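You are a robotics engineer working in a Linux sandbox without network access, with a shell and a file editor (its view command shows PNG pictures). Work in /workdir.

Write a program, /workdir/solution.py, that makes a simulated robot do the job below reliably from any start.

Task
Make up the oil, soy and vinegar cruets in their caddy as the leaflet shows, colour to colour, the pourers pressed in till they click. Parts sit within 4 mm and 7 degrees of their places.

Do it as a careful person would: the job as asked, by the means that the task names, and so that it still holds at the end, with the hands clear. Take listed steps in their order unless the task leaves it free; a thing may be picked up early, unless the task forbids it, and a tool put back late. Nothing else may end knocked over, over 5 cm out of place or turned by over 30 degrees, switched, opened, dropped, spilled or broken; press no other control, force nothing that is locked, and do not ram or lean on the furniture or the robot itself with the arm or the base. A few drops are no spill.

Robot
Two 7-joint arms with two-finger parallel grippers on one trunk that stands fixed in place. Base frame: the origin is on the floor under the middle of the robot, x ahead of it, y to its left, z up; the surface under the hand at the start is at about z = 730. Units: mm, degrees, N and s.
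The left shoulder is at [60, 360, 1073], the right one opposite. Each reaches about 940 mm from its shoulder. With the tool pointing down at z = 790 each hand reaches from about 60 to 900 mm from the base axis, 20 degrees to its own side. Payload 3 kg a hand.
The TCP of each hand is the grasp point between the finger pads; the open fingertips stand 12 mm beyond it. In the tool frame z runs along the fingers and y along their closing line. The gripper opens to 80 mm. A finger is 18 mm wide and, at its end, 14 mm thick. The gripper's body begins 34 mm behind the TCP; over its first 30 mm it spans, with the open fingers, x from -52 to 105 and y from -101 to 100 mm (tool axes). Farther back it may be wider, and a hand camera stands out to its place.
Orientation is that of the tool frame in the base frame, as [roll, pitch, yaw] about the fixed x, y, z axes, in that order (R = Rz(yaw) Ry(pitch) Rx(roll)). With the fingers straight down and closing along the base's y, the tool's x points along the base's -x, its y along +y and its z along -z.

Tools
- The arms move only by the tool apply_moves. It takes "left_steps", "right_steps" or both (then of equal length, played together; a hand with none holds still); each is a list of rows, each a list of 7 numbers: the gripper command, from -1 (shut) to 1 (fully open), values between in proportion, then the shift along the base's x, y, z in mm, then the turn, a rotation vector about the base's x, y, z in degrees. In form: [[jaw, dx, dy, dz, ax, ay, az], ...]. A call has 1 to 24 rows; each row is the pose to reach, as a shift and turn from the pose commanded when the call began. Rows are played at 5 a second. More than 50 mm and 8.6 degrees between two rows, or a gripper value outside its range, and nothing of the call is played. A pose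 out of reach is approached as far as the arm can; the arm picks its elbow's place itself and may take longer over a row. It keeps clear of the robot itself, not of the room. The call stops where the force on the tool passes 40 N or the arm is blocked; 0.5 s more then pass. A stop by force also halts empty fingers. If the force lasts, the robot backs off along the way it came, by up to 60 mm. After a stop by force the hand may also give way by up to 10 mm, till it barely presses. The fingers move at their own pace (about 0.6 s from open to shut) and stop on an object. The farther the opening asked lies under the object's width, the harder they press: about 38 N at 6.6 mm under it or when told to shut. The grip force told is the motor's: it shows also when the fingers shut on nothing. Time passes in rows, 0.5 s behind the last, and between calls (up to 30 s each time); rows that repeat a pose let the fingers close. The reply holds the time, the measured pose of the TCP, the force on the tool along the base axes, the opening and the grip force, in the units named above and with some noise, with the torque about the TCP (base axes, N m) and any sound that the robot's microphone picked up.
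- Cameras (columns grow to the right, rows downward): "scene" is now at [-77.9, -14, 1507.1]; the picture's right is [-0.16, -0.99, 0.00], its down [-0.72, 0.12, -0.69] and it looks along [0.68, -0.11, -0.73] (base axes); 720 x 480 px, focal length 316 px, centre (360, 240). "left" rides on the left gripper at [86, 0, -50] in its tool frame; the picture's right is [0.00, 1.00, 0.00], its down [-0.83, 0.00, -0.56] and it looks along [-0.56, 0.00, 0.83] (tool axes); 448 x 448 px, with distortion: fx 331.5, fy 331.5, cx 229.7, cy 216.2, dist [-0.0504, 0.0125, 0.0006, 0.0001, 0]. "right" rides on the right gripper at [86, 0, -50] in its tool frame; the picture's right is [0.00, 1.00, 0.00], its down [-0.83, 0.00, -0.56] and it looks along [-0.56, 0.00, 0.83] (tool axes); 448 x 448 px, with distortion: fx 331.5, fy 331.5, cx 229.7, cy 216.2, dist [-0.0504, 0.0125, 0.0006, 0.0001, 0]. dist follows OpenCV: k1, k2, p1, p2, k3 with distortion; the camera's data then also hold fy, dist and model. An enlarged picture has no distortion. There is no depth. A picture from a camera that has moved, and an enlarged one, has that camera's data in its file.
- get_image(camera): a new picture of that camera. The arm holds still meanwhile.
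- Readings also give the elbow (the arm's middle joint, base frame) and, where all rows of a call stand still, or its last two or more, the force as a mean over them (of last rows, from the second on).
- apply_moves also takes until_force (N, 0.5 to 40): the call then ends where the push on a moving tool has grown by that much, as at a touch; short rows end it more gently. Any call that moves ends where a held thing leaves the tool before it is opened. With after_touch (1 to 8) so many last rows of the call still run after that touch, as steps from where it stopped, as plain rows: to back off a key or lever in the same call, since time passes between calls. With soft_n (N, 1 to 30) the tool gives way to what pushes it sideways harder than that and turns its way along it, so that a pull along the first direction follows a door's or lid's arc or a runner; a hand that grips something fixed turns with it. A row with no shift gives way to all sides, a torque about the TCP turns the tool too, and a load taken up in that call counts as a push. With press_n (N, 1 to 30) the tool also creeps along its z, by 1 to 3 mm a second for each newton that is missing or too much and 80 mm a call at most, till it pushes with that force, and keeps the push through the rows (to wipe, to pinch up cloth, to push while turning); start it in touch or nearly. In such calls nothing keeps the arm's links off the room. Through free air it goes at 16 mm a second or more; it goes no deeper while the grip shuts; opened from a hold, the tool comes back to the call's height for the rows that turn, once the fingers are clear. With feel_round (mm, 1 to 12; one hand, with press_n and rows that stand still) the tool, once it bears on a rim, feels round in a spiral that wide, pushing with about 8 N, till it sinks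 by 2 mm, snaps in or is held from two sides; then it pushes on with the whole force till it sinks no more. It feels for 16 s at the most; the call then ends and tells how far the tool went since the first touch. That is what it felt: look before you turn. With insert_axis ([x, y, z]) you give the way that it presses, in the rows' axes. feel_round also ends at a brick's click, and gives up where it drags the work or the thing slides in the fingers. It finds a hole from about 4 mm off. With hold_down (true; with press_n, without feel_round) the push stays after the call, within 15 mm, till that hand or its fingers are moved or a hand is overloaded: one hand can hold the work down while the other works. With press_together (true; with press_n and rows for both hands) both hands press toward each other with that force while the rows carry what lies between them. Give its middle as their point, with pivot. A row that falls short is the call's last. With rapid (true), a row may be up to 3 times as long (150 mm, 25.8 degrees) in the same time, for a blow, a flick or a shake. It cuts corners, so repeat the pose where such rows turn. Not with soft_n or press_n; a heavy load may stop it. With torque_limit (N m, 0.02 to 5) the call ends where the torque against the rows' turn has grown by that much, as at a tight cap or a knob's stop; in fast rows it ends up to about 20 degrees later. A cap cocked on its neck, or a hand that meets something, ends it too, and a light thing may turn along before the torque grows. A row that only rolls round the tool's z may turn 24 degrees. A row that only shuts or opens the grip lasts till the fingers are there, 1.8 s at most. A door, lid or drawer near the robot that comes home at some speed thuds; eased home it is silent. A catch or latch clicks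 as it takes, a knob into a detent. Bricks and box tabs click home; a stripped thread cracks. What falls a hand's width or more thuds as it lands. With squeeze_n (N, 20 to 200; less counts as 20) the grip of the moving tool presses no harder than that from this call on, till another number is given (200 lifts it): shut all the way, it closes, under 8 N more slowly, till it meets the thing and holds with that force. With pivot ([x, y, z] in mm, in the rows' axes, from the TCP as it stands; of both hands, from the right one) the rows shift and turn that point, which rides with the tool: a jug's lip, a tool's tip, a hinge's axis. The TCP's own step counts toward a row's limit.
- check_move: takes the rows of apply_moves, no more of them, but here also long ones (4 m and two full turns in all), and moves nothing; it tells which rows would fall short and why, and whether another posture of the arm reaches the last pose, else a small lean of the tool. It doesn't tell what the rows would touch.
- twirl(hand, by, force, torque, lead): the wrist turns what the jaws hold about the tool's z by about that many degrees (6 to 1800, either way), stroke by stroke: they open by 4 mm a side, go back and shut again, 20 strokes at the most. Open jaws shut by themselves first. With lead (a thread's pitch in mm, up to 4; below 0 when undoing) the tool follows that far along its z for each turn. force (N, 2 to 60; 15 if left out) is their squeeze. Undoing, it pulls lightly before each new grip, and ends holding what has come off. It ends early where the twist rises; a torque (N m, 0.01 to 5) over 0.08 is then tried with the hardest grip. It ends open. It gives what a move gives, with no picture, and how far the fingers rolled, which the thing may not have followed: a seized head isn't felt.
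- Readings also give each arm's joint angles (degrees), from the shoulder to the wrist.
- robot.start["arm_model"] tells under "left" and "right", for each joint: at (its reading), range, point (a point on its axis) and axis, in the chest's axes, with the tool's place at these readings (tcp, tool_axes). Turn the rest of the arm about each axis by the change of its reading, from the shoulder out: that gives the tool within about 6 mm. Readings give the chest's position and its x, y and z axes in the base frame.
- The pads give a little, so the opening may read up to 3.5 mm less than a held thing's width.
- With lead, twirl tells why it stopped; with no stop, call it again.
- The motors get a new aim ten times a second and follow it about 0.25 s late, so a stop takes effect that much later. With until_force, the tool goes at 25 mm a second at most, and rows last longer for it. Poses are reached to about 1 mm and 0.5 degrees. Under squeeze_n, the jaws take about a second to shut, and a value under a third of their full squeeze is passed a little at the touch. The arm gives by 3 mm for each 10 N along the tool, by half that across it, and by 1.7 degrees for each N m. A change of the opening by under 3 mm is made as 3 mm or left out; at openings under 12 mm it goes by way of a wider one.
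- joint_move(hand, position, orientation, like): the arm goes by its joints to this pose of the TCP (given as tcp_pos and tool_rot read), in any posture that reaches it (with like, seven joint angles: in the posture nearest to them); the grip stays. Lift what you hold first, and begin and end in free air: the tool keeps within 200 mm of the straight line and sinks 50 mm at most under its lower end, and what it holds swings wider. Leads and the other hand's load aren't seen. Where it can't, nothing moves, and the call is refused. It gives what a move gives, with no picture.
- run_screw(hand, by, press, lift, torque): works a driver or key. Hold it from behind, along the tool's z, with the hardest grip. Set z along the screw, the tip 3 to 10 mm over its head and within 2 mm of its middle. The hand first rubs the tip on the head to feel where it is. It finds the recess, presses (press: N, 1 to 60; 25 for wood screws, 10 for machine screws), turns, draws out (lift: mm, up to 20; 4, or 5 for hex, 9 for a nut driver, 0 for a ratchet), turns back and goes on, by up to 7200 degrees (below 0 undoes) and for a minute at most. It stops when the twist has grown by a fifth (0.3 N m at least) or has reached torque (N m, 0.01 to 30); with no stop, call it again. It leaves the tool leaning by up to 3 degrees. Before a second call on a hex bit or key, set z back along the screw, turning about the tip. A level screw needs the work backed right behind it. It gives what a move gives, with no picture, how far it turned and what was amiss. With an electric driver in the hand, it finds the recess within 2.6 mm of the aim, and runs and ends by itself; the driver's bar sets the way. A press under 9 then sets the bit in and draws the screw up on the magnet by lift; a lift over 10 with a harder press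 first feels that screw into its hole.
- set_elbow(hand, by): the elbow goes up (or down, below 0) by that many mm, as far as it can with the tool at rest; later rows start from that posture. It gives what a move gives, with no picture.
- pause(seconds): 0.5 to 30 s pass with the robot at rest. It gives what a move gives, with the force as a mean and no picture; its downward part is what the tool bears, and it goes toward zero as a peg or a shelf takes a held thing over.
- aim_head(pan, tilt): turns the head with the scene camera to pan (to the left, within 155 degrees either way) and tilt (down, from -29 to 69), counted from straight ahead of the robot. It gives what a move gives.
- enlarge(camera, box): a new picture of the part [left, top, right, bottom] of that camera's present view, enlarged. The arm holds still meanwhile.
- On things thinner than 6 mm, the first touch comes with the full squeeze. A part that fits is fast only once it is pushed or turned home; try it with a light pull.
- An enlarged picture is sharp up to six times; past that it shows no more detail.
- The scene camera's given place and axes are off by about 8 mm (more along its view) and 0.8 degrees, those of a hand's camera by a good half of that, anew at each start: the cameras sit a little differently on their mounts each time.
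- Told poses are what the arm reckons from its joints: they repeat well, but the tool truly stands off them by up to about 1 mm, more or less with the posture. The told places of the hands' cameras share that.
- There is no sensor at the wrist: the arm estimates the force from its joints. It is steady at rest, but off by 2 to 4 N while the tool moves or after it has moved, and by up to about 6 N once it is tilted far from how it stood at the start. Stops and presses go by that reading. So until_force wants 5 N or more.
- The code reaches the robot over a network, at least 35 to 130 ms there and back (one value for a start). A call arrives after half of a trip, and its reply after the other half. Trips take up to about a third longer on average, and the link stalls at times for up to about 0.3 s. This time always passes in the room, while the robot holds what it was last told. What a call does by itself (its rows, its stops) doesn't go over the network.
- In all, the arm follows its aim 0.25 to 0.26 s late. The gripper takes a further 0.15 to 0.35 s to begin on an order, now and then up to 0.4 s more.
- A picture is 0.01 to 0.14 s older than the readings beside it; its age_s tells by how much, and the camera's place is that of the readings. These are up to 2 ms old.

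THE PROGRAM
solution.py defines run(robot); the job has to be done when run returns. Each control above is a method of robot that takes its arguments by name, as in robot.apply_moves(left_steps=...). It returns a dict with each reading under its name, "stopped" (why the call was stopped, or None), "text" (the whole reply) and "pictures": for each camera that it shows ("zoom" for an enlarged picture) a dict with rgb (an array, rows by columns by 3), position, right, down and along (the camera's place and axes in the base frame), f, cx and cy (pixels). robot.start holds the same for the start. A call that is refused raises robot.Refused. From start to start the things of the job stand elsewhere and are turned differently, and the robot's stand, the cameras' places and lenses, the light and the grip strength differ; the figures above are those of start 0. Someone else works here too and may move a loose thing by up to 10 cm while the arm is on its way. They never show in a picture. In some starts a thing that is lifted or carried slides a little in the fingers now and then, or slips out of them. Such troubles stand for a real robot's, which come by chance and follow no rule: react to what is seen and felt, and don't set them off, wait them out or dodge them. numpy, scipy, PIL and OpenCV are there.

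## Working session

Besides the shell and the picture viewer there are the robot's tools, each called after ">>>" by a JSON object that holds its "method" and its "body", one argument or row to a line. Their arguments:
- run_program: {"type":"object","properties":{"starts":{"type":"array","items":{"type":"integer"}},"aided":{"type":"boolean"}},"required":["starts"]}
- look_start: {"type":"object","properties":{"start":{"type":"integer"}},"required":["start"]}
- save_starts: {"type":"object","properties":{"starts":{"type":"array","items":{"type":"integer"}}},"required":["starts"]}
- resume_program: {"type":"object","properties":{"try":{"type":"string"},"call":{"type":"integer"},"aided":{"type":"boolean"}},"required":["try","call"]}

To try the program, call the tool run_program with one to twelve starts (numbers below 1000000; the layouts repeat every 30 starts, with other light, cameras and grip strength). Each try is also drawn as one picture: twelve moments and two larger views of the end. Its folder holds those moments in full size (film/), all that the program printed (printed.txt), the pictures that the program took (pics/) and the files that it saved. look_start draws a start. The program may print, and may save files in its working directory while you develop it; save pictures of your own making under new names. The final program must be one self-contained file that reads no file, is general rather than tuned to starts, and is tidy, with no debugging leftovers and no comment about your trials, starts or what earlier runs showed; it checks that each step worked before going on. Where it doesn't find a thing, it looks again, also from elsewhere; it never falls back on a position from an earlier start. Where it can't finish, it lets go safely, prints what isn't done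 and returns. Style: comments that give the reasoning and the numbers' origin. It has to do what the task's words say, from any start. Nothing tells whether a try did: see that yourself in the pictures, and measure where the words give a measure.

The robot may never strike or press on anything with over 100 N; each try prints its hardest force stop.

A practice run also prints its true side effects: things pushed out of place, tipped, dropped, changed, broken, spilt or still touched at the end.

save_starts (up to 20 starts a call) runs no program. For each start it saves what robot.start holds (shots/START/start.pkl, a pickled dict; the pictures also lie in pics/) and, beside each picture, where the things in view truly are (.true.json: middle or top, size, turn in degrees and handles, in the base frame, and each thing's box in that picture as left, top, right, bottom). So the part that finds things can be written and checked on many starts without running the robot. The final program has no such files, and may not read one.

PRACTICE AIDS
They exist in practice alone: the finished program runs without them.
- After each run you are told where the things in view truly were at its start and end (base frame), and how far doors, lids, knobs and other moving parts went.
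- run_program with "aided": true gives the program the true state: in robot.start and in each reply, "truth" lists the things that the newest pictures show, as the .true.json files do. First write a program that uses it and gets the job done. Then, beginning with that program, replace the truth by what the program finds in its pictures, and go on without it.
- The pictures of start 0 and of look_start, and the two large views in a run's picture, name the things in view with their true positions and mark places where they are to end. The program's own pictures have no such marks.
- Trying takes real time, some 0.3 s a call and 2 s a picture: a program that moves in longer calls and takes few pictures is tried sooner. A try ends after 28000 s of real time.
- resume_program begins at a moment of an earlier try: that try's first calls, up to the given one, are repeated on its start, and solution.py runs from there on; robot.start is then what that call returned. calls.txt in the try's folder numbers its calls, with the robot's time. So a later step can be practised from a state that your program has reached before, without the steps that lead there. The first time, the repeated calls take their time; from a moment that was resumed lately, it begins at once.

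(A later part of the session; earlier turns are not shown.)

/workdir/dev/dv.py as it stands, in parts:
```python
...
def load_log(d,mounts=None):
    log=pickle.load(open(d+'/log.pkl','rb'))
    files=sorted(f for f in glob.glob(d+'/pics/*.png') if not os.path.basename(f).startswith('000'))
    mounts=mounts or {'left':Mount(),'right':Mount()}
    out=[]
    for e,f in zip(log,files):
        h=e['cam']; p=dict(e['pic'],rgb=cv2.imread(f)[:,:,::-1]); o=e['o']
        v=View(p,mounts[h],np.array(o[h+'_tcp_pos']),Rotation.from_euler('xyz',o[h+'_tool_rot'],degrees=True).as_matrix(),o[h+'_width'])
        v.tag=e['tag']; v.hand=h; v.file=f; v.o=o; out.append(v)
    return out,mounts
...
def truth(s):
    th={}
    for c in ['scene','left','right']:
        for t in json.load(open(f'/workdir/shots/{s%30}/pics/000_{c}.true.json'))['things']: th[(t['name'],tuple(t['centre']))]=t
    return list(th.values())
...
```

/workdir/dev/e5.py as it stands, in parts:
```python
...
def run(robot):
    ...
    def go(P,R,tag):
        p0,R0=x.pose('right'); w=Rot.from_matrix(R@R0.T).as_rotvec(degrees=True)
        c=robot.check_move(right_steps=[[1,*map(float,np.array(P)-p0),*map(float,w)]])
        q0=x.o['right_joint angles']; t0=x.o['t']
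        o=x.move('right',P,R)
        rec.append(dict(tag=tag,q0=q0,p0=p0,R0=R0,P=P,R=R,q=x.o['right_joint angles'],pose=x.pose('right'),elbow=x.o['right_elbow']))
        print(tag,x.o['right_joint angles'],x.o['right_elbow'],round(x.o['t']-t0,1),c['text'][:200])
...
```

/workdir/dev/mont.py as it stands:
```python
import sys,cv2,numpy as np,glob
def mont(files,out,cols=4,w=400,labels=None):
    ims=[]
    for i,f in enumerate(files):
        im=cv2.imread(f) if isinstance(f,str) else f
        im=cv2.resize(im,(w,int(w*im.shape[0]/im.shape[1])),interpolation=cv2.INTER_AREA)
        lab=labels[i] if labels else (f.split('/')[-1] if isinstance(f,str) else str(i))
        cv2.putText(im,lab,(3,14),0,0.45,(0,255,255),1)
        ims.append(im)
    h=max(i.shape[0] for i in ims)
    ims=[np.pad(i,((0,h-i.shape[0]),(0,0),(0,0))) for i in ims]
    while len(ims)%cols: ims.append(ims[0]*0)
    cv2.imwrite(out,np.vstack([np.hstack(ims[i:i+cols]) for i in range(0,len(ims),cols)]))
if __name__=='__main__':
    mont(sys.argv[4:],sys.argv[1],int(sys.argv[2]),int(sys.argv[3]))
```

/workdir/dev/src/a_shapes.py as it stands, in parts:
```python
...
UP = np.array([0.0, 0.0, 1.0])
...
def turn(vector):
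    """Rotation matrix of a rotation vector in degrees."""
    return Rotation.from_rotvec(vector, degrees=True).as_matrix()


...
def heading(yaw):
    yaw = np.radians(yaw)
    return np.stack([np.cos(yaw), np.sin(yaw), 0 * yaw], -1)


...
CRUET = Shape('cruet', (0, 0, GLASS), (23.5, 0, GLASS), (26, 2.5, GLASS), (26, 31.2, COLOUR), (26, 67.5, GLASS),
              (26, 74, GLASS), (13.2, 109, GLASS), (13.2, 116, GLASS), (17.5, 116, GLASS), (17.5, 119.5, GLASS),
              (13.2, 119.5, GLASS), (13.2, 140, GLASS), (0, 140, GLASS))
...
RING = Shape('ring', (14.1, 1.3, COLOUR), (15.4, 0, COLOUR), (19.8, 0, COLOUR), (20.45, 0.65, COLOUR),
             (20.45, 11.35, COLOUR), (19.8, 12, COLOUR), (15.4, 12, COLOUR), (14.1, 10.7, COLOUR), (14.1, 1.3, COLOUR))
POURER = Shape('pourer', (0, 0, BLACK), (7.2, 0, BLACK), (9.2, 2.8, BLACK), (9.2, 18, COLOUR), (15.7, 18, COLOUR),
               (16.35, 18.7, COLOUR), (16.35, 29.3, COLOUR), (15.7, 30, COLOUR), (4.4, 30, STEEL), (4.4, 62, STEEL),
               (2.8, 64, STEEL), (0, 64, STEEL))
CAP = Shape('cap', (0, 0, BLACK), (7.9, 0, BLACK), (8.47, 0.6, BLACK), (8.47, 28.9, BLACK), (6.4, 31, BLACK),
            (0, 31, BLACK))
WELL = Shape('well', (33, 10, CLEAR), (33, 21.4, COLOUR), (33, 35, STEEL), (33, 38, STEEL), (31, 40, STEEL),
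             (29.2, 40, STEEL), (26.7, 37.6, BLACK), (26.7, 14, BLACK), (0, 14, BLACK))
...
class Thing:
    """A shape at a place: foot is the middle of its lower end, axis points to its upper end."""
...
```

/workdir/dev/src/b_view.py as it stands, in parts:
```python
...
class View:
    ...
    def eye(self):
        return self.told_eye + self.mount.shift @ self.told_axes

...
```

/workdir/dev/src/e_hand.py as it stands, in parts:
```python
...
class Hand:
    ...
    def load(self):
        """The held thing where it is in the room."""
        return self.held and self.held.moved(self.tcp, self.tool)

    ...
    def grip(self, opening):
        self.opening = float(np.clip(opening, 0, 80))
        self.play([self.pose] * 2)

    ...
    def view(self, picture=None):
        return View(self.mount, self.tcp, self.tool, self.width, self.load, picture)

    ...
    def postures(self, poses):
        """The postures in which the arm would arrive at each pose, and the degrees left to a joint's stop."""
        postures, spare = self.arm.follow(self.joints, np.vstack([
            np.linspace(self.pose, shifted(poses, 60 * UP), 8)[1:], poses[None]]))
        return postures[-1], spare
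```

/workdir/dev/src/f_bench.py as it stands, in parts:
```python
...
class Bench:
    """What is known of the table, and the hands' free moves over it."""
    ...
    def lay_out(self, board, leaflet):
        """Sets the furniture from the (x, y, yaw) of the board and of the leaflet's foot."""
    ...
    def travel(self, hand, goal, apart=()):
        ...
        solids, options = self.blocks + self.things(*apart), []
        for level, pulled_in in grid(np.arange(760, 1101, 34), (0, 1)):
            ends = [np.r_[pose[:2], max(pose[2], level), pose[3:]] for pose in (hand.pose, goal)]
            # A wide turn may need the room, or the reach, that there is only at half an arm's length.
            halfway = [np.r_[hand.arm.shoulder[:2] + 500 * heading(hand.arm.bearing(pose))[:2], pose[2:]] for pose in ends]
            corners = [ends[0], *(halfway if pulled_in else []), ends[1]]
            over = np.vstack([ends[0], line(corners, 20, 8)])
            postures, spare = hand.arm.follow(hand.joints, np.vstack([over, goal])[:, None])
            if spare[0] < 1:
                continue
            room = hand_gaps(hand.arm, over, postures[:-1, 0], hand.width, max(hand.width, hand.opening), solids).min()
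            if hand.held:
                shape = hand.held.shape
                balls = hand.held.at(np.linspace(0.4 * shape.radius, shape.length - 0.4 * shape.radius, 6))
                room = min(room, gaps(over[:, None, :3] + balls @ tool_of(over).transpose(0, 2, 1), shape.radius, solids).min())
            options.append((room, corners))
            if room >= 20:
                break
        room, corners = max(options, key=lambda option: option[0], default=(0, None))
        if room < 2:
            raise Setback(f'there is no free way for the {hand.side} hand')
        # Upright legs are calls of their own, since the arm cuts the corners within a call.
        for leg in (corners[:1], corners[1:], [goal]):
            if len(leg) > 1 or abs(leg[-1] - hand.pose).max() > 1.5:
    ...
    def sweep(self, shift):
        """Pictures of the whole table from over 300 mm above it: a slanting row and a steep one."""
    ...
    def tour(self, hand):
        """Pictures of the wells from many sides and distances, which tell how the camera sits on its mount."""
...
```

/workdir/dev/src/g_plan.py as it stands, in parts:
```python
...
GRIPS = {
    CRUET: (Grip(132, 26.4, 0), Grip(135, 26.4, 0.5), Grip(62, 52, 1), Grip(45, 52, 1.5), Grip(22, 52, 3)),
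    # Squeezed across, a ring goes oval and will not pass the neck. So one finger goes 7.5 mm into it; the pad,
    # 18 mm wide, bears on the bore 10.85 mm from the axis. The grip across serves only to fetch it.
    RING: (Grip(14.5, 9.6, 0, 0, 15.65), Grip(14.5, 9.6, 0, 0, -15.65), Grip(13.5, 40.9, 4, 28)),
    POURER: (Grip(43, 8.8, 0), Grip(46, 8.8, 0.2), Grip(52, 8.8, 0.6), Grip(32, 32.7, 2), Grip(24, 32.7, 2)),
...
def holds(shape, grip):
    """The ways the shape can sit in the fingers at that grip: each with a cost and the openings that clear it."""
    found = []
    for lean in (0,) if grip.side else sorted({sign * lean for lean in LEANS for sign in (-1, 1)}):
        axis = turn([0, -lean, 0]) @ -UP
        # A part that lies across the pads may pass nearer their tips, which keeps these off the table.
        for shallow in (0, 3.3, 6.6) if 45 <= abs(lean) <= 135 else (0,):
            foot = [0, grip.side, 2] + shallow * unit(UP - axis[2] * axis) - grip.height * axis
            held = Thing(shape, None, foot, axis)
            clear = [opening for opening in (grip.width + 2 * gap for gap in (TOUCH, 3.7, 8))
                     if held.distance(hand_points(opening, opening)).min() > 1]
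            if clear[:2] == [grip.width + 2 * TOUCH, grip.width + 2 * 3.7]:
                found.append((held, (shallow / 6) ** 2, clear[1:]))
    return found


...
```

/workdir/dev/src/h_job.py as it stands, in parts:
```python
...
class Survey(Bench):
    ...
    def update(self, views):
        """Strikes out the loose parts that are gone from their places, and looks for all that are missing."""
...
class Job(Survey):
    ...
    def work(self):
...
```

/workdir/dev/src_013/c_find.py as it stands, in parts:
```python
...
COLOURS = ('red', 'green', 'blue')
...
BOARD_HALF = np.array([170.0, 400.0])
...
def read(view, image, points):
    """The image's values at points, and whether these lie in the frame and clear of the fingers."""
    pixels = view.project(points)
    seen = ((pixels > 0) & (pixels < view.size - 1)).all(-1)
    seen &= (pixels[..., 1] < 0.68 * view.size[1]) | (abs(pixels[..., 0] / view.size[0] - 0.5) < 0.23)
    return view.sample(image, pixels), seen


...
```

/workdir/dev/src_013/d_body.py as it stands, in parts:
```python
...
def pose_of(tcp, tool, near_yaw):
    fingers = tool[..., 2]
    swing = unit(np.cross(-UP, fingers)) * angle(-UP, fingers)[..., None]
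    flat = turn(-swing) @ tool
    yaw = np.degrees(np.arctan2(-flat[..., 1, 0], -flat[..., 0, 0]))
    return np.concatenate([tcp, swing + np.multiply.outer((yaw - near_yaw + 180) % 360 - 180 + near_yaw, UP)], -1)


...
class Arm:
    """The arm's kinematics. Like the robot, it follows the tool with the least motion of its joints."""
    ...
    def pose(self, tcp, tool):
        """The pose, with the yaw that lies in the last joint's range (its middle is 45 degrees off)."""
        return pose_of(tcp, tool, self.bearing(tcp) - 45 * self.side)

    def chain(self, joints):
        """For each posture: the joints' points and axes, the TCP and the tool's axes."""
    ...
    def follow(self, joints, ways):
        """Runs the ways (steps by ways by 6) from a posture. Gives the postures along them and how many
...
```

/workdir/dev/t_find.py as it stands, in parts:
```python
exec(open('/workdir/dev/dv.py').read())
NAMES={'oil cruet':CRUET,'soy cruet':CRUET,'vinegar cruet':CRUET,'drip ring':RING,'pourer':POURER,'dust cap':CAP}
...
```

```bash
cd /workdir && cat > dev/sim.py <<'E'
# kinematic dry run of the job on a true layout, with perfect sight:  python3 dev/sim.py 0 1 2 [-v]
exec(open('/workdir/dev/dv.py').read())
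import io,contextlib,traceback
class Fake:
    class Refused(Exception): pass
    def __init__(s,n):
        s.start=pickle.load(open(f'/workdir/shots/{n}/start.pkl','rb'))
        s.arm={h:Arm(h,s.start) for h in('left','right')}; s.j={h:np.array(s.start[h+'_joint angles']) for h in s.arm}; s.w={h:80. for h in s.arm}
        s.calls=Counter(); s.worst=(99,None); s.minspare=99; s.job=None
    def reply(s):
        o={'stopped':None,'heard':'snap'}
        for h,a in s.arm.items():
            _,_,t,R=a.chain(s.j[h][None])
            o.update({h+'_tcp_pos':t[0],h+'_tool_rot':Rotation.from_matrix(R[0]).as_euler('xyz',degrees=True),h+'_joint angles':s.j[h],h+'_width':s.w[h],h+'_grip_force':5})
        return o
    def apply_moves(s,left_steps=None,right_steps=None,**k):
        s.calls['move']+=1
        h='left' if left_steps else 'right'; r=np.array(left_steps or right_steps); a=s.arm[h]
        hand=s.job.hands[h=='right']
        _,_,t,R=a.chain(s.j[h][None])
        P=pose_of(t+r[:,1:4],turn(r[:,4:])@R[0],hand.pose[5])
        post,spare=a.follow(s.j[h],P[:,None]); s.j[h]=post[-1,0]
        if spare[0]<s.minspare: s.minspare=spare[0]
        if spare[0]<0: print('  LIMIT',h,spare,P[-1],s.j[h])
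        w=(r[-1,0]+1)*40
        s.w[h]=hand.grasp.grip.width if w==0 and hand.grasp else w
        return s.reply()
    def joint_move(s,hand,position,orientation,like):
        s.calls['unwind']+=1; a=s.arm[hand]; _,_,t,R=a.chain(np.array(like)[None])
        goal=a.pose(np.array(position),Rotation.from_euler('xyz',orientation,degrees=True).as_matrix())
        s.j[hand]=a.follow(np.array(like),np.linspace(a.pose(t[0],R[0]),goal,12)[:,None])[0][-1,0]
        return s.reply()
def layout(n,sign=1):
    T=truth(n); get=lambda name:[t for t in T if name in t['name']]
    c=get('caddy')[0]['centre']; b=get('board')[0]['centre']; L=get('leaflet')
    wells=[Thing(WELL,k,[c[0],c[1]+d,742]) for k,d in zip(COLOURS,(88,0,-88))]
    leaf=np.array([L[0]['centre'][0]-96.5,L[0]['centre'][1],90+L[0]['yaw']]) if L else np.array([b[0]+174,b[1]-300,0.])
    parts=[]; bc=np.array(b,float)
    for shape,name in((CRUET,'cruet'),(RING,'ring'),(POURER,'pourer'),(CAP,'cap')):
        for i,t in enumerate([t for t in get(name) if 'leaflet' not in t['name']]):
            m=np.array(t['centre'],float); ax=UP
            col='black' if shape is CAP else COLOURS[('oil','soy','vinegar').index(t['name'].split()[0])] if shape is CRUET else COLOURS[i]
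            out=(m-bc)[:2]/BOARD_HALF; out=np.eye(3)[abs(out).argmax()]*np.sign(out[abs(out).argmax()])
            if shape is POURER: ax=heading(t['yaw']+180); m[2]+=.35
            elif t['tilt']>80:
                ax=heading(t['yaw']+90); ax=ax*(sign if shape is CAP else np.sign(ax@out)); m[2]=730+shape.radius
            elif t['tilt']>3: ax=np.cos(np.radians(t['tilt']))*UP+np.sin(np.radians(t['tilt']))*out
            elif shape is CAP: m[2]+=.5
            parts.append(Thing(shape,col,m-ax*shape.length/2,ax))
    return wells,np.array([b[0],b[1],0.]),leaf,parts,bool(L)
def fit(things,*a,**k): return [1.0]*len(things)
def match(*a,**k): return np.ones(1),1.0
Hand.look=lambda s:s.view()
Hand.zoom=lambda s,*a:s.view()
Job.update=lambda s,v:None
Job.refined=lambda s,p,v,r:(1.0,p)
def dry(n,verbose=False,sign=1):
    R=Fake(n); J=R.job=Job(R); wells,board,leaf,parts,hasL=layout(n,sign)
    def set_out(shift):
        J.sweep(0); J.wells=wells; J.lay_out(board,leaf); J.parts=parts
        for h in J.hands: J.tour(h)
    J.set_out=set_out
    buf=io.StringIO(); t=time.process_time()
    with contextlib.redirect_stdout(buf):
        try: J.work()
        except Exception: traceback.print_exc(file=buf)
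    L=buf.getvalue().splitlines()
    moves=[l for l in L if ': seat' in l or ': stand' in l or ': lay' in l]
    print(f'start {n}: parts {len(parts)+len(J.placed)} placed {len(J.placed)} moves {len(moves)} {dict(R.calls)} spare {R.minspare:.0f} cpu {time.process_time()-t:.0f} leaflet {hasL}')
    seen=set()
    for l in L:
        hard=l in moves and float(l.split('cost ')[1].split()[0])>9
        if (verbose and not l.startswith('  DBG')) or hard or ('DBG' not in l and l not in seen): print('   ',l[:200]); seen.add(l)
    return J
if __name__=='__main__':
    for a in sys.argv[1:]:
        if a[0]!='-': dry(int(a),'-v' in sys.argv,-1 if '-s' in sys.argv else 1); sys.stdout.flush()
E
export OMP_NUM_THREADS=1 OPENBLAS_NUM_THREADS=1; time python3 dev/sim.py 0 -v
```

```text
start 0: parts 12 placed 3 moves 4 {'move': 96, 'unwind': 2} spare 12 cpu 24 leaflet False
    DBG early red cruet [680. 246. 812.] 0.07500000000000004
    DBG early green cruet [708. 112. 812.] 0.1344796210404946
    DBG early red pourer [ 770.   -253.    758.35] 0.5207769859125247
    DBG early green pourer [ 759.   -385.    758.35] 1.4075894006210747
    DBG early blue pourer [ 671.   -505.    758.35] 0.46952703821622765
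    DBG early black cap [866.  -41.  745.5] []
    DBG black cap: stand right cost 4.7 (22, 17, 0, 15.5, 0) 33 held [11.    0.   21.05] [-0.5   0.   -0.87] [865.03 -41.26 753.73   7.76 -28.98  15.  ]
    Setback: there is no free way for the right hand
    DBG early black cap [ 800.  -431.   757.5] 0.300049857256473
    DBG early black cap [ 737.  -433.   757.5] 0.0616602312338963
    DBG red cruet: seat left cost 0.3 (132, 26.4, 0, 0, 0) 42.4 [680. 246. 876.   0.  -0. -15.]
    DBG green cruet: seat left cost 0.4 (132, 26.4, 0, 0, 0) 42.4 [708. 112. 876.   0.  -0. -15.]
    DBG blue cruet: seat right cost 0.2 (132, 26.4, 0, 0, 0) 42.4 [ 511. -111.  876.    0.    0.   30.]
    Traceback (most recent call last):
      File "/workdir/dev/sim.py", line 65, in dry
        try: J.work()
             ~~~~~~^^
      File "/workdir/dev/src/h_job.py", line 419, in work
        self.attempt(self.advance, step, tries[step])
        ~~~~~~~~~~~~^^^^^^^^^^^^^^^^^^^^^^^^^^^^^^^^^
      File "/workdir/dev/src/h_job.py", line 385, in attempt
        action(*arguments)
        ~~~~~~^^^^^^^^^^^^
      File "/workdir/dev/src/h_job.py", line 369, in advance
        self.shift(parts[0], step)
        ~~~~~~~~~~^^^^^^^^^^^^^^^^
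      File "/workdir/dev/src/h_job.py", line 344, in shift
        grasps = picks(self.hands, part, solids)
      File "/workdir/dev/src/g_plan.py", line 99, in picks
        base = leaning(poses, 30, 53) + [[grip.cost + extra] for _, extra, _ in options]
               ~~~~~~~^^^^^^^^^^^^^^^
      File "/workdir/dev/src/g_plan.py", line 76, in leaning
        roll = abs(tool_of(poses.reshape(-1, 6))[:, 2, 1]).reshape(poses.shape[:-1])
    ValueError: cannot reshape array of size 0 into shape ()
real	0m24.517s
user	0m23.020s
sys	0m1.428s
```

```bash
cd /workdir && sed -i 's/if held.distance(hand_points(opening, opening)).min() > 1\]/if held.distance(hand_points(opening, opening)).min() > 0.7]/' dev/src/g_plan.py && cat > /tmp/t5.py <<'E'
sys_argv=[]
import sys; sys.argv=['x']
exec(open('/workdir/dev/sim.py').read().replace("if __name__=='__main__'","if 0"))
print([(len(holds(RING,g)),[h[2] for h in holds(RING,g)][:2]) for g in GRIPS[RING]])
src=open('/workdir/dev/src/f_bench.py').read().replace("            if spare[0] < 1:\n","            if goal[0]>850: print('lvl',level,pulled_in,spare,postures[-1,0],goal)\n            if spare[0] < 1:\n").replace("            options.append((room, corners))","            if goal[0]>850: print('   room',room)\n            options.append((room, corners))")
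ns=dict(globals()); exec(src,ns); Bench.travel=ns['Bench'].travel
Job.advance=lambda *a:None
dry(0,True)
E
export OMP_NUM_THREADS=1 OPENBLAS_NUM_THREADS=1; python3 /tmp/t5.py | cut -c1-170 | head -50
```

```text
[(1, [[17.0]]), (1, [[17.0]]), (71, [[48.3, 56.9], [48.3, 56.9]])]
start 0: parts 12 placed 0 moves 1 {'move': 45, 'unwind': 1} spare 12 cpu 17 leaflet False
    DBG early red cruet [680. 246. 812.] 0.07500000000000004
    DBG early green cruet [708. 112. 812.] 0.1344796210404946
    DBG early red pourer [ 770.   -253.    758.35] 0.5207769859125247
    DBG early green pourer [ 759.   -385.    758.35] 1.4075894006210747
    DBG early blue pourer [ 671.   -505.    758.35] 0.46952703821622765
    DBG early black cap [866.  -41.  745.5] []
    DBG black cap: stand right cost 4.7 (22, 17, 0, 15.5, 0) 33 held [11.    0.   21.05] [-0.5   0.   -0.87] [865.03 -41.26 753.73   7.76 -28.98  15.  ]
    lvl 760 0 [19.4] [ 18.74  74.06   5.09  51.4  -16.07  25.37  16.6 ] [865.03 -41.26 789.     7.76 -28.98  15.  ]
       room 30.0
    Setback: there is no free way for the right hand
    DBG early black cap [ 800.  -431.   757.5] 0.300049857256473
    DBG early black cap [ 737.  -433.   757.5] 0.0616602312338963
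```

```bash
cd /workdir && sed -i 's/goal\[0\]>850/hand.held/g' /tmp/t5.py && export OMP_NUM_THREADS=1 OPENBLAS_NUM_THREADS=1; python3 /tmp/t5.py | cut -c1-170 | sed -n 9,22p
```

```text
    DBG black cap: stand right cost 4.7 (22, 17, 0, 15.5, 0) 33 held [11.    0.   21.05] [-0.5   0.   -0.87] [865.03 -41.26 753.73   7.76 -28.98  15.  ]
    lvl 760 0 [17.68] [ 97.97  42.23 -45.82 137.69  -8.     2.92  85.48] [437.03   0.26 773.73  -7.76 -28.98 -15.  ]
       room -14.451480865478516
    lvl 760 1 [3.02] [105.57  48.37 -46.26 135.87  33.5    4.99  53.08] [437.03   0.26 773.73  -7.76 -28.98 -15.  ]
       room -8.47
    lvl 794 0 [20.26] [ 97.26  41.78 -45.76 137.57 -11.61   3.04  88.31] [437.03   0.26 773.73  -7.76 -28.98 -15.  ]
       room -6.470000000000001
    lvl 794 1 [4.9] [105.48  48.29 -46.23 135.91  33.11   4.93  53.38] [437.03   0.26 773.73  -7.76 -28.98 -15.  ]
       room -8.47
    lvl 828 0 [23.42] [ 95.22  40.58 -45.34 137.04 -20.91   3.59  95.58] [437.03   0.26 773.73  -7.76 -28.98 -15.  ]
       room 0.0
    lvl 828 1 [9.54] [105.18  48.   -46.14 136.07  31.66   4.73  54.49] [437.03   0.26 773.73  -7.76 -28.98 -15.  ]
       room -8.47
    lvl 862 0 [12.27] [ 91.07  38.43 -43.46 135.66 -35.33   5.27 106.73] [437.03   0.26 773.73  -7.76 -28.98 -15.  ]
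```

```bash
cd /workdir && wc -l dev/src/*.py dev/*.py && ls runs | tail -30
```

```text
   169 dev/src/a_shapes.py
   225 dev/src/b_view.py
   181 dev/src/c_find.py
   138 dev/src/d_body.py
   127 dev/src/e_hand.py
   111 dev/src/f_bench.py
   122 dev/src/g_plan.py
   431 dev/src/h_job.py
    73 dev/dv.py
    28 dev/e1.py
    30 dev/e2.py
    17 dev/e3.py
    21 dev/e4.py
    27 dev/e5.py
    14 dev/e6.py
    52 dev/explib.py
    71 dev/geom.py
    15 dev/mont.py
    31 dev/rect.py
     7 dev/show.py
    77 dev/sim.py
    20 dev/spy.py
    21 dev/t_find.py
  2008 total
006_start0
007_start0
007_start1
007_start10
007_start11
007_start2
007_start3
007_start4
007_start5
007_start6
007_start7
007_start8
007_start9
008_start8
009_start0
010_start26
010_start9
011_start11
011_start26
011_start28
011_start9
012_start0
013_start0
014_start0
015_start0
016_start0
017_start0
018_start0
019_start0
020_start0
```

```bash
cd /workdir && cat dev/src/a_shapes.py dev/src/b_view.py
```

```text
from collections import Counter, namedtuple
from functools import cache
from itertools import product

import cv2
import numpy as np
from scipy.spatial.transform import Rotation

UP = np.array([0.0, 0.0, 1.0])
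DOWN = np.diag([-1.0, 1.0, -1.0])    # tool axes with the fingers down and the camera facing ahead
TABLE = 730.0                        # height of the table top
FAR = 30.0                           # wider gaps than this make no difference to a plan


def unit(v):
    return v / np.maximum(np.linalg.norm(v, axis=-1, keepdims=True), 1e-12)


def turn(vector):
    """Rotation matrix of a rotation vector in degrees."""
    return Rotation.from_rotvec(vector, degrees=True).as_matrix()


def turn_of(matrix):
    return Rotation.from_matrix(matrix).as_rotvec(degrees=True)


def heading(yaw):
    yaw = np.radians(yaw)
    return np.stack([np.cos(yaw), np.sin(yaw), 0 * yaw], -1)


def angle(a, b):
    return np.degrees(np.arccos(np.clip(np.sum(unit(a) * unit(b), -1), -1, 1)))


def grid(*ranges):
    return np.stack(np.meshgrid(*ranges, indexing='ij'), -1).reshape(-1, len(ranges))


def span(half, step):
    return np.arange(-round(half / step), round(half / step) + 1) * float(step)


def across(axis):
    """Two unit vectors square to the axis and to each other."""
    a = unit(np.cross(axis, UP if abs(axis[2]) < 0.9 else [1.0, 0, 0]))
    return a, np.cross(axis, a)


# ---------------------------------------------------------------- the kit

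CLEAR, GLASS, WHITE, STEEL, BLACK, COLOUR = range(6)    # paints, the most telling one last


class Shape:
    """A turned part, as corners (radius, height over its foot, paint of the next stretch)."""

    def __init__(self, name, *corners):
        self.name = name
        self.r, self.h, paint = np.array(corners, float).T
        self.paint = paint[:-1].astype(int)
        self.length, self.radius = self.h.max(), self.r.max()
        rise = np.diff(self.h)
        self.rise = np.where(abs(rise) < 1e-3, 1e-3, rise)    # a flat face is a very blunt cone
        self.slope = np.diff(self.r) / self.rise
        # A table of distances from the part, over height and radius, in cells of 0.25 mm out to 100 mm.
        empty = np.ones((int(4 * self.length) + 800, int(4 * self.radius) + 400), np.uint8)
        cv2.fillPoly(empty, [np.round(4 * np.c_[self.r, self.h + 100]).astype(np.int32)], 0)
        self.distances = cv2.distanceTransform(empty, cv2.DIST_L2, cv2.DIST_MASK_PRECISE) / 4


# Outlines measured by fitting enlarged hand-camera pictures taken from many sides.
CRUET = Shape('cruet', (0, 0, GLASS), (23.5, 0, GLASS), (26, 2.5, GLASS), (26, 31.2, COLOUR), (26, 67.5, GLASS),
              (26, 74, GLASS), (13.2, 109, GLASS), (13.2, 116, GLASS), (17.5, 116, GLASS), (17.5, 119.5, GLASS),
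              (13.2, 119.5, GLASS), (13.2, 140, GLASS), (0, 140, GLASS))
# The top 8 mm of its neck once more, for aiming: the end face of the glass shows as a dark ring.
MOUTH = Shape('mouth', (13.2, 0, GLASS), (13.2, 7.8, BLACK), (10.6, 7.8, GLASS), (10.6, 0, GLASS))
RING = Shape('ring', (14.1, 1.3, COLOUR), (15.4, 0, COLOUR), (19.8, 0, COLOUR), (20.45, 0.65, COLOUR),
             (20.45, 11.35, COLOUR), (19.8, 12, COLOUR), (15.4, 12, COLOUR), (14.1, 10.7, COLOUR), (14.1, 1.3, COLOUR))
POURER = Shape('pourer', (0, 0, BLACK), (7.2, 0, BLACK), (9.2, 2.8, BLACK), (9.2, 18, COLOUR), (15.7, 18, COLOUR),
               (16.35, 18.7, COLOUR), (16.35, 29.3, COLOUR), (15.7, 30, COLOUR), (4.4, 30, STEEL), (4.4, 62, STEEL),
               (2.8, 64, STEEL), (0, 64, STEEL))
CAP = Shape('cap', (0, 0, BLACK), (7.9, 0, BLACK), (8.47, 0.6, BLACK), (8.47, 28.9, BLACK), (6.4, 31, BLACK),
            (0, 31, BLACK))
WELL = Shape('well', (33, 10, CLEAR), (33, 21.4, COLOUR), (33, 35, STEEL), (33, 38, STEEL), (31, 40, STEEL),
             (29.2, 40, STEEL), (26.7, 37.6, BLACK), (26.7, 14, BLACK), (0, 14, BLACK))
SLEEVE = Shape('sleeve', (15, 0, WHITE), (15, 19, WHITE), (10, 19, WHITE), (10, 0, WHITE))
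PEG = Shape('peg', (4, 0, WHITE), (4, 12, WHITE), (0, 12, WHITE))


class Thing:
    """A shape at a place: foot is the middle of its lower end, axis points to its upper end."""

    def __init__(self, shape, colour, foot, axis=UP):
        self.shape, self.colour = shape, colour
        self.foot, self.axis = np.array(foot, float), unit(np.array(axis, float))
        self.size = np.hypot(shape.radius, shape.length / 2)

    def __str__(self):
        return f'{self.colour} {self.shape.name}'

    def at(self, height):
        return self.foot + np.multiply.outer(height, self.axis)

    @property
    def middle(self):
        return self.at(self.shape.length / 2)

    @property
    def tilt(self):
        return angle(self.axis, UP)

    def moved(self, shift=0.0, rotation=np.eye(3)):
        return Thing(self.shape, self.colour, rotation @ self.foot + shift, rotation @ self.axis)

    def distance(self, points):
        table, offsets = self.shape.distances, points - self.foot
        height = offsets @ self.axis
        radius = np.sqrt(np.maximum(np.einsum('...i,...i', offsets, offsets) - height ** 2, 0))
        return table[np.clip(4 * height + 400.5, 0, table.shape[0] - 1).astype(int),
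                     np.minimum(4 * radius + 0.5, table.shape[1] - 1).astype(int)]

    def cast(self, eye, rays):
        """Distance along each unit ray to the first hit (inf for a miss) and the paint there."""
        s = self.shape
        height, climb = (eye - self.foot) @ self.axis, (rays @ self.axis)[:, None]
        out, drift = eye - self.foot - height * self.axis, rays - climb * self.axis
        radius, growth = s.r[:-1] + s.slope * (height - s.h[:-1]), s.slope * climb
        a = (drift ** 2).sum(1)[:, None] - growth ** 2 + 1e-12
        b = (drift @ out)[:, None] - radius * growth
        square = b * b - a * (out @ out - radius ** 2)
        root = np.sqrt(np.maximum(square, 0))
        best = np.full(a.shape, np.inf)
        for t in ((root - b) / a, (-root - b) / a):
            share = (height + t * climb - s.h[:-1]) / s.rise
            best = np.where((square > 0) & (share >= 0) & (share <= 1) & (t > 0) & (t < best), t, best)
        far = best.min(1)
        return far, np.where(np.isfinite(far), s.paint[best.argmin(1)], CLEAR)

    def outline(self, eye, spacing):
        """Points where the eye sees two paints meet, with the direction across the sight line
        that leaves the more telling paint, that paint and the other one."""
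        s = self.shape
        a, b = across(self.axis)
        points, tangents = [], []
        for r, h in set(zip(s.r, s.h)):
            count = int(2 * np.pi * r / spacing)
            phi = (np.arange(count)[:, None] + 0.5) * 2 * np.pi / max(count, 1)
            points.append(self.at(h) + r * (np.cos(phi) * a + np.sin(phi) * b))
            tangents.append(np.cos(phi) * b - np.sin(phi) * a)
        local = np.array([a, b, self.axis]) @ (eye - self.foot)
        for r, h, rise, slope in zip(s.r, s.h, s.rise, s.slope):    # the two grazing lines of each cone
            grazing = (r + slope * (local[2] - h)) / max(np.hypot(*local[:2]), 1e-6)
            count = int(abs(rise) / spacing)
            if count and abs(grazing) < 1:
                up = (np.arange(count) + 0.5) * rise / count
                for phi in np.arctan2(local[1], local[0]) + np.array([-1, 1]) * np.arccos(grazing):
                    side = np.cos(phi) * a + np.sin(phi) * b
                    points.append(self.at(h + up) + np.outer(r + slope * up, side))
                    tangents.append(np.tile(self.axis + slope * side, (count, 1)))
        points = np.vstack(points)
        normals = unit(np.cross(points - eye, np.vstack(tangents)))
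        reach = np.linalg.norm(points - eye, axis=1)
        far, paint = self.cast(eye, unit(np.vstack([points - 0.04 * normals, points + 0.04 * normals]) - eye))
        (near, beyond), (one, other) = far.reshape(2, -1), paint.reshape(2, -1)
        keep = (one != other) & (np.minimum(near, beyond) > reach - 3.0)
        normals = np.where((one > other)[:, None], normals, -normals)
        return points[keep], normals[keep], np.maximum(one, other)[keep], np.minimum(one, other)[keep]


# ---------------------------------------------------------------- pictures

def finger_boxes(width):
    """The fingers as boxes (lower and upper corner, tool frame), measured with the other hand's camera."""
    boxes = []
    for inner, outer, half, back, front in ((0, 15, 9, -8, 12), (6, 21, 10, -15, -6), (11, 26.5, 10.5, -36, -14)):
        boxes.append([[-half, width / 2 + inner, back], [half, width / 2 + outer, front]])
        boxes.append([[-half, -width / 2 - outer, back], [half, -width / 2 - inner, front]])
    return np.array(boxes, float)


def camera_of(picture):
    axes = Rotation.from_matrix([picture[k] for k in ('right', 'down', 'along')]).as_matrix()
    return np.array(picture['position'], float), axes, picture['f'], np.array([picture['cx'], picture['cy']]) - 0.5


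class Mount:
    """A hand camera as it is told to sit in the tool frame, and the shift and turn (in the camera's own
    axes) by which it is found to be off that."""

    def __init__(self, picture, tcp, tool):
        eye, axes, self.f, self.centre = camera_of(picture)
        self.eye, self.axes, self.size = (eye - tcp) @ tool, axes @ tool, np.array(picture['rgb'].shape[1::-1])
        self.shift, self.turn = np.zeros(3), np.zeros(3)
        self.gain = np.ones(3, np.float32)    # undoes the cast of the lamps and of the sensor


class View:
    """What a hand camera sees from a pose; with a picture, that picture freed of its distortion."""

    def __init__(self, mount, tcp, tool, width, held=None, picture=None):
        self.mount, self.tcp, self.tool, self.width = mount, tcp, tool, width
        self.held = [held] if held else []
        if picture is None:
            self.told_eye, self.told_axes = tcp + tool @ mount.eye, mount.axes @ tool.T
            self.f, self.centre, self.size = mount.f, mount.centre, mount.size
            return
        self.told_eye, self.told_axes, self.f, self.centre = camera_of(picture)
        self.raw = np.ascontiguousarray(picture['rgb'], np.uint8)
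        self.size = np.array(self.raw.shape[1::-1])
        if 'dist' in picture:
            lens = np.array([[self.f, 0, self.centre[0]], [0, picture['fy'], self.centre[1]], [0, 0, 1]])
            plain = lens.copy()
            plain[1, 1] = self.f
            maps = cv2.initUndistortRectifyMap(lens, np.array(picture['dist'], float), None, plain,
                                               self.raw.shape[1::-1], cv2.CV_32FC1)
            self.raw = cv2.remap(self.raw, *maps, cv2.INTER_CUBIC, borderMode=cv2.BORDER_REPLICATE)

    @property
    def rgb(self):
        return self.raw * self.mount.gain

    @property
    def eye(self):
        return self.told_eye + self.mount.shift @ self.told_axes

    @property
    def axes(self):
        return turn(self.mount.turn).T @ self.told_axes

    def project(self, points):
        local = (points - self.eye) @ self.axes.T
        return self.centre + self.f * local[..., :2] / np.maximum(local[..., 2:], 1.0)

    def rays(self, pixels):
        flat = (pixels - self.centre) / self.f
        return unit(np.concatenate([flat, np.ones_like(flat[..., :1])], -1) @ self.axes)

    def on_level(self, pixels, z):
        rays = self.rays(pixels)
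        return self.eye + rays * (z - self.eye[2]) / np.minimum(rays[..., 2:], -1e-3)

    def scale(self, point):
        """Millimetres a pixel, at the point."""
        return max((point - self.eye) @ self.axes[2], 1.0) / self.f

    def sample(self, image, pixels):
        shape = pixels.shape[:-1]
        flat = pixels.reshape(shape[0], -1, 2).astype(np.float32)
        values = cv2.remap(image, flat, None, cv2.INTER_LINEAR, borderMode=cv2.BORDER_REPLICATE)
        return values.reshape(shape + image.shape[2:])

    def shows(self, points, things=(), margin=2.0):
        """Which points are in the frame and hidden neither by the fingers nor by one of the things."""
        eye = self.eye
        pixels = self.project(points)
        seen = ((pixels > 3) & (pixels < self.size - 4)).all(1)
        reach = np.linalg.norm(points - eye, axis=1)
        rays = (points - eye) / reach[:, None]
        start, slopes = (eye - self.tcp) @ self.tool, rays @ self.tool + 1e-9
        for low, high in finger_boxes(self.width):
            ends = (np.array([low - margin, high + margin]) - start)[:, None] / slopes
            enter, leave = ends.min(0).max(1), ends.max(0).min(1)
            seen &= (enter > leave) | (enter > reach)
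        for thing in things:
            offset = thing.middle - eye
            if (np.linalg.norm(np.cross(rays, offset), axis=1) < thing.shape.radius + thing.shape.length / 2).any():
                seen &= thing.cast(eye, rays)[0] > reach - 1.0
        return seen


def tint(rgb, colour):
    """How far pixels lean to a paint, from log ratios, which shade and exposure leave alone.
    The kit's paints come to about 0.8; bamboo, grey and black to 0 or less, the amber glass to 0.15."""
    r, g, b = np.moveaxis(np.log(rgb + 10.0), -1, 0)
    if colour == 'red':
        return 1.2 * (r - g - 0.35)
    if colour == 'green':
        return 1.4 * np.minimum(g - r, g - b + 0.2)
    return 1.5 * (b - g)


def contrast(inner, outer, paint, other, colour):
    """0 to 1: how much the colours on the two sides of an edge look like the two paints."""
    darker = np.log((outer.max(-1) + 8.0) / (inner.max(-1) + 8.0))
    paint, other = (p.reshape((-1,) + (1,) * (darker.ndim - 1)) for p in (paint, other))
    score = np.linalg.norm(outer - inner, axis=-1) / (0.25 * np.linalg.norm(outer + inner, axis=-1) / 2 + 8.0)
    score = np.where(paint == BLACK, (darker - 0.15) / 0.5, score)
    if colour != 'black':
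        within, without = tint(inner, colour), tint(outer, colour)
        lean = np.minimum(within - without, within) / 0.35
        # Through the glass the label's far side shows dimmer, and the oil's glass is itself reddish.
        lean = np.where(other == GLASS, np.minimum(within / 0.35, np.maximum(lean, -darker / 0.4)), lean)
        score = np.where(paint == COLOUR, lean, score)
    return np.clip(score, 0, 1)


def find_edges(view, thing, reach, others=()):
    """Looks across the thing's outline, up to reach mm either way, for the picture's own edges.
    Gives the outline's points and normals, the offsets found (mm), their weights and the paints."""
    scale = view.scale(thing.middle)
    points, normals, paint, other = thing.outline(view.eye, max(thing.shape.radius / 12, 1.2 * scale))
    if len(points):
        keep = view.shows(points, others)
        points, normals, paint, other = points[keep], normals[keep], paint[keep], other[keep]
    if not len(points):
        return points, normals, np.zeros(0), np.zeros(0), paint
    step = max(0.5 * scale, reach / 24)
    side = max(2, int(round(max(1.5 * scale, 0.4) / step)))    # the paints are read just past the blur
    count = int(np.ceil(reach / step))
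    offsets = np.arange(-count - side, count + side + 1) * step
    along = np.cross(normals, unit(points - view.eye)) * max(0.6 * scale, 0.25)
    line = points[:, None] + offsets[:, None] * normals[:, None]
    image = cv2.GaussianBlur(view.rgb, (0, 0), max(0.5, 0.6 * step / scale))
    colours = sum(view.sample(image, view.project(line + k * along[:, None])) for k in (-1, 0, 1)) / 3
    fits = contrast(colours[:, :-2 * side], colours[:, 2 * side:], paint, other, thing.colour)
    sharp = np.linalg.norm(colours[:, 2:] - colours[:, :-2], axis=-1)[:, side - 1:colours.shape[1] - side - 1]
    offsets = offsets[side:-side]
    rows = np.arange(len(points))
    peak = np.pad((sharp[:, 1:-1] >= sharp[:, :-2]) & (sharp[:, 1:-1] >= sharp[:, 2:]), ((0, 0), (1, 1)))
    merit = peak * fits * sharp ** 0.3 * np.exp(-(offsets / reach) ** 2)
    best = np.clip(merit.argmax(1), 1, len(offsets) - 2)
    before, top, after = (sharp[rows, best + k] for k in (-1, 0, 1))
    between = np.clip(0.5 * (after - before) / np.maximum(2 * top - before - after, 1e-6), -0.5, 0.5)
    return points, normals, offsets[best] + between * step, fits[rows, best] * peak[rows, best], paint


def closeness(thing, views, others=()):
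    """0 to 1: how exactly the views' edges follow the thing's outline, to within about half a pixel."""
    marks = []
    for view in views:
        _, _, offsets, weights, _ = find_edges(view, thing, 2.0, others)
        marks += list(weights * np.exp(-(offsets / (0.2 + 0.5 * view.scale(thing.middle))) ** 2))
    return np.mean(marks) if marks else 0.0


TRUST = np.array([0, 0.3, 0.5, 0.3, 1.0, 1.0])    # by paint: glass and steel mirror their surroundings


def fit(things, views, reaches=(4, 2, 1), others=(), priors=None, mount=None, slack=0.3):
    """Moves the things, and the camera's mount if given, till their outlines lie on the views' edges.
    priors holds, for each thing, rows (direction, lever, target, sigma) that draw its point at height
    lever to target along direction. Each view may slide by about slack mm, as told poses do.
    Gives for each thing the share of its outline that was found."""
    first_view = 6 * len(things) + 6
    slides = np.zeros((len(views), 3))
    total = first_view + slides.size
    for reach in np.repeat(reaches, 2):
        blocks = []
        for v, view in enumerate(views):
            for t, thing in enumerate(things):
                hiding = [*others, *things[:t], *things[t + 1:], *view.held]
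                scale = view.scale(thing.middle)
                points, normals, offsets, weights, paint = find_edges(
                    view, thing.moved(slides[v]), max(reach, 1.5 * scale), hiding)
                rows = np.zeros((len(points), total))
                rows[:, 6 * t:6 * t + 6] = np.hstack([normals, np.cross(points - thing.middle, normals)])
                rows[:, first_view + 3 * v:first_view + 3 * v + 3] = normals
                if view.mount is mount:
                    rows[:, first_view - 6:first_view] = -np.hstack(
                        [normals @ view.axes.T, np.cross(points - view.eye, normals) @ view.axes.T])
                sigma = np.full(len(points), 0.25 + 0.6 * scale)
                blocks.append((rows, offsets, weights, TRUST[paint], sigma, np.full(len(points), t)))
        rows, offsets, weights, trust, sigma, owner = (np.concatenate(part) for part in zip(*blocks))
        # Light damping keeps what the outlines leave open; a mount is off by some 4 mm and 0.4 degrees.
        damping = np.r_[np.tile([0.02] * 3 + [12.0] * 3, len(things)), [1 / 4 ** 2] * 3, [np.radians(0.4) ** -2] * 3,
                        np.full(slides.size, slack ** -2)]
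        matrix, vector = np.diag(damping), np.zeros(total)
        vector[first_view:] = -damping[first_view:] * slides.ravel()
        if mount:
            vector[first_view - 6:first_view] = -damping[first_view - 6:first_view] * np.r_[
                mount.shift, np.radians(mount.turn)]
        for t, thing in enumerate(things):
            for direction, lever, target, spread in (priors[t] if priors else ()):
                row = np.zeros(total)
                row[6 * t:6 * t + 6] = np.r_[direction, np.cross(thing.at(lever) - thing.middle, direction)]
                matrix += np.outer(row, row) / spread ** 2
                vector += row * (target - thing.at(lever) @ direction) / spread ** 2
        change = np.zeros(total)
        for share in (1.0, 0.5, 0.3, 0.2):
            agree = 1 / (1 + ((offsets - rows @ change) / np.maximum(share * reach, 0.8 * sigma)) ** 2) ** 2
            weighted = rows.T * (weights * trust * agree / sigma ** 2)
            change = np.linalg.solve(matrix + weighted @ rows, vector + weighted @ offsets)
        for t, thing in enumerate(things):
            middle = thing.middle + change[6 * t:6 * t + 3]
            thing.axis = turn(np.degrees(change[6 * t + 3:6 * t + 6])) @ thing.axis
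            thing.foot = middle - thing.axis * thing.shape.length / 2
        slides += change[first_view:].reshape(-1, 3)
        if mount:
            mount.shift = mount.shift + change[first_view - 6:first_view - 3]
            mount.turn = mount.turn + np.degrees(change[first_view - 3:first_view])
    found = weights * trust * (abs(offsets - rows @ change) < 1.5 * sigma)
    return [found[owner == t].sum() / max(trust[owner == t].sum(), 15.0) for t in range(len(things))]
```

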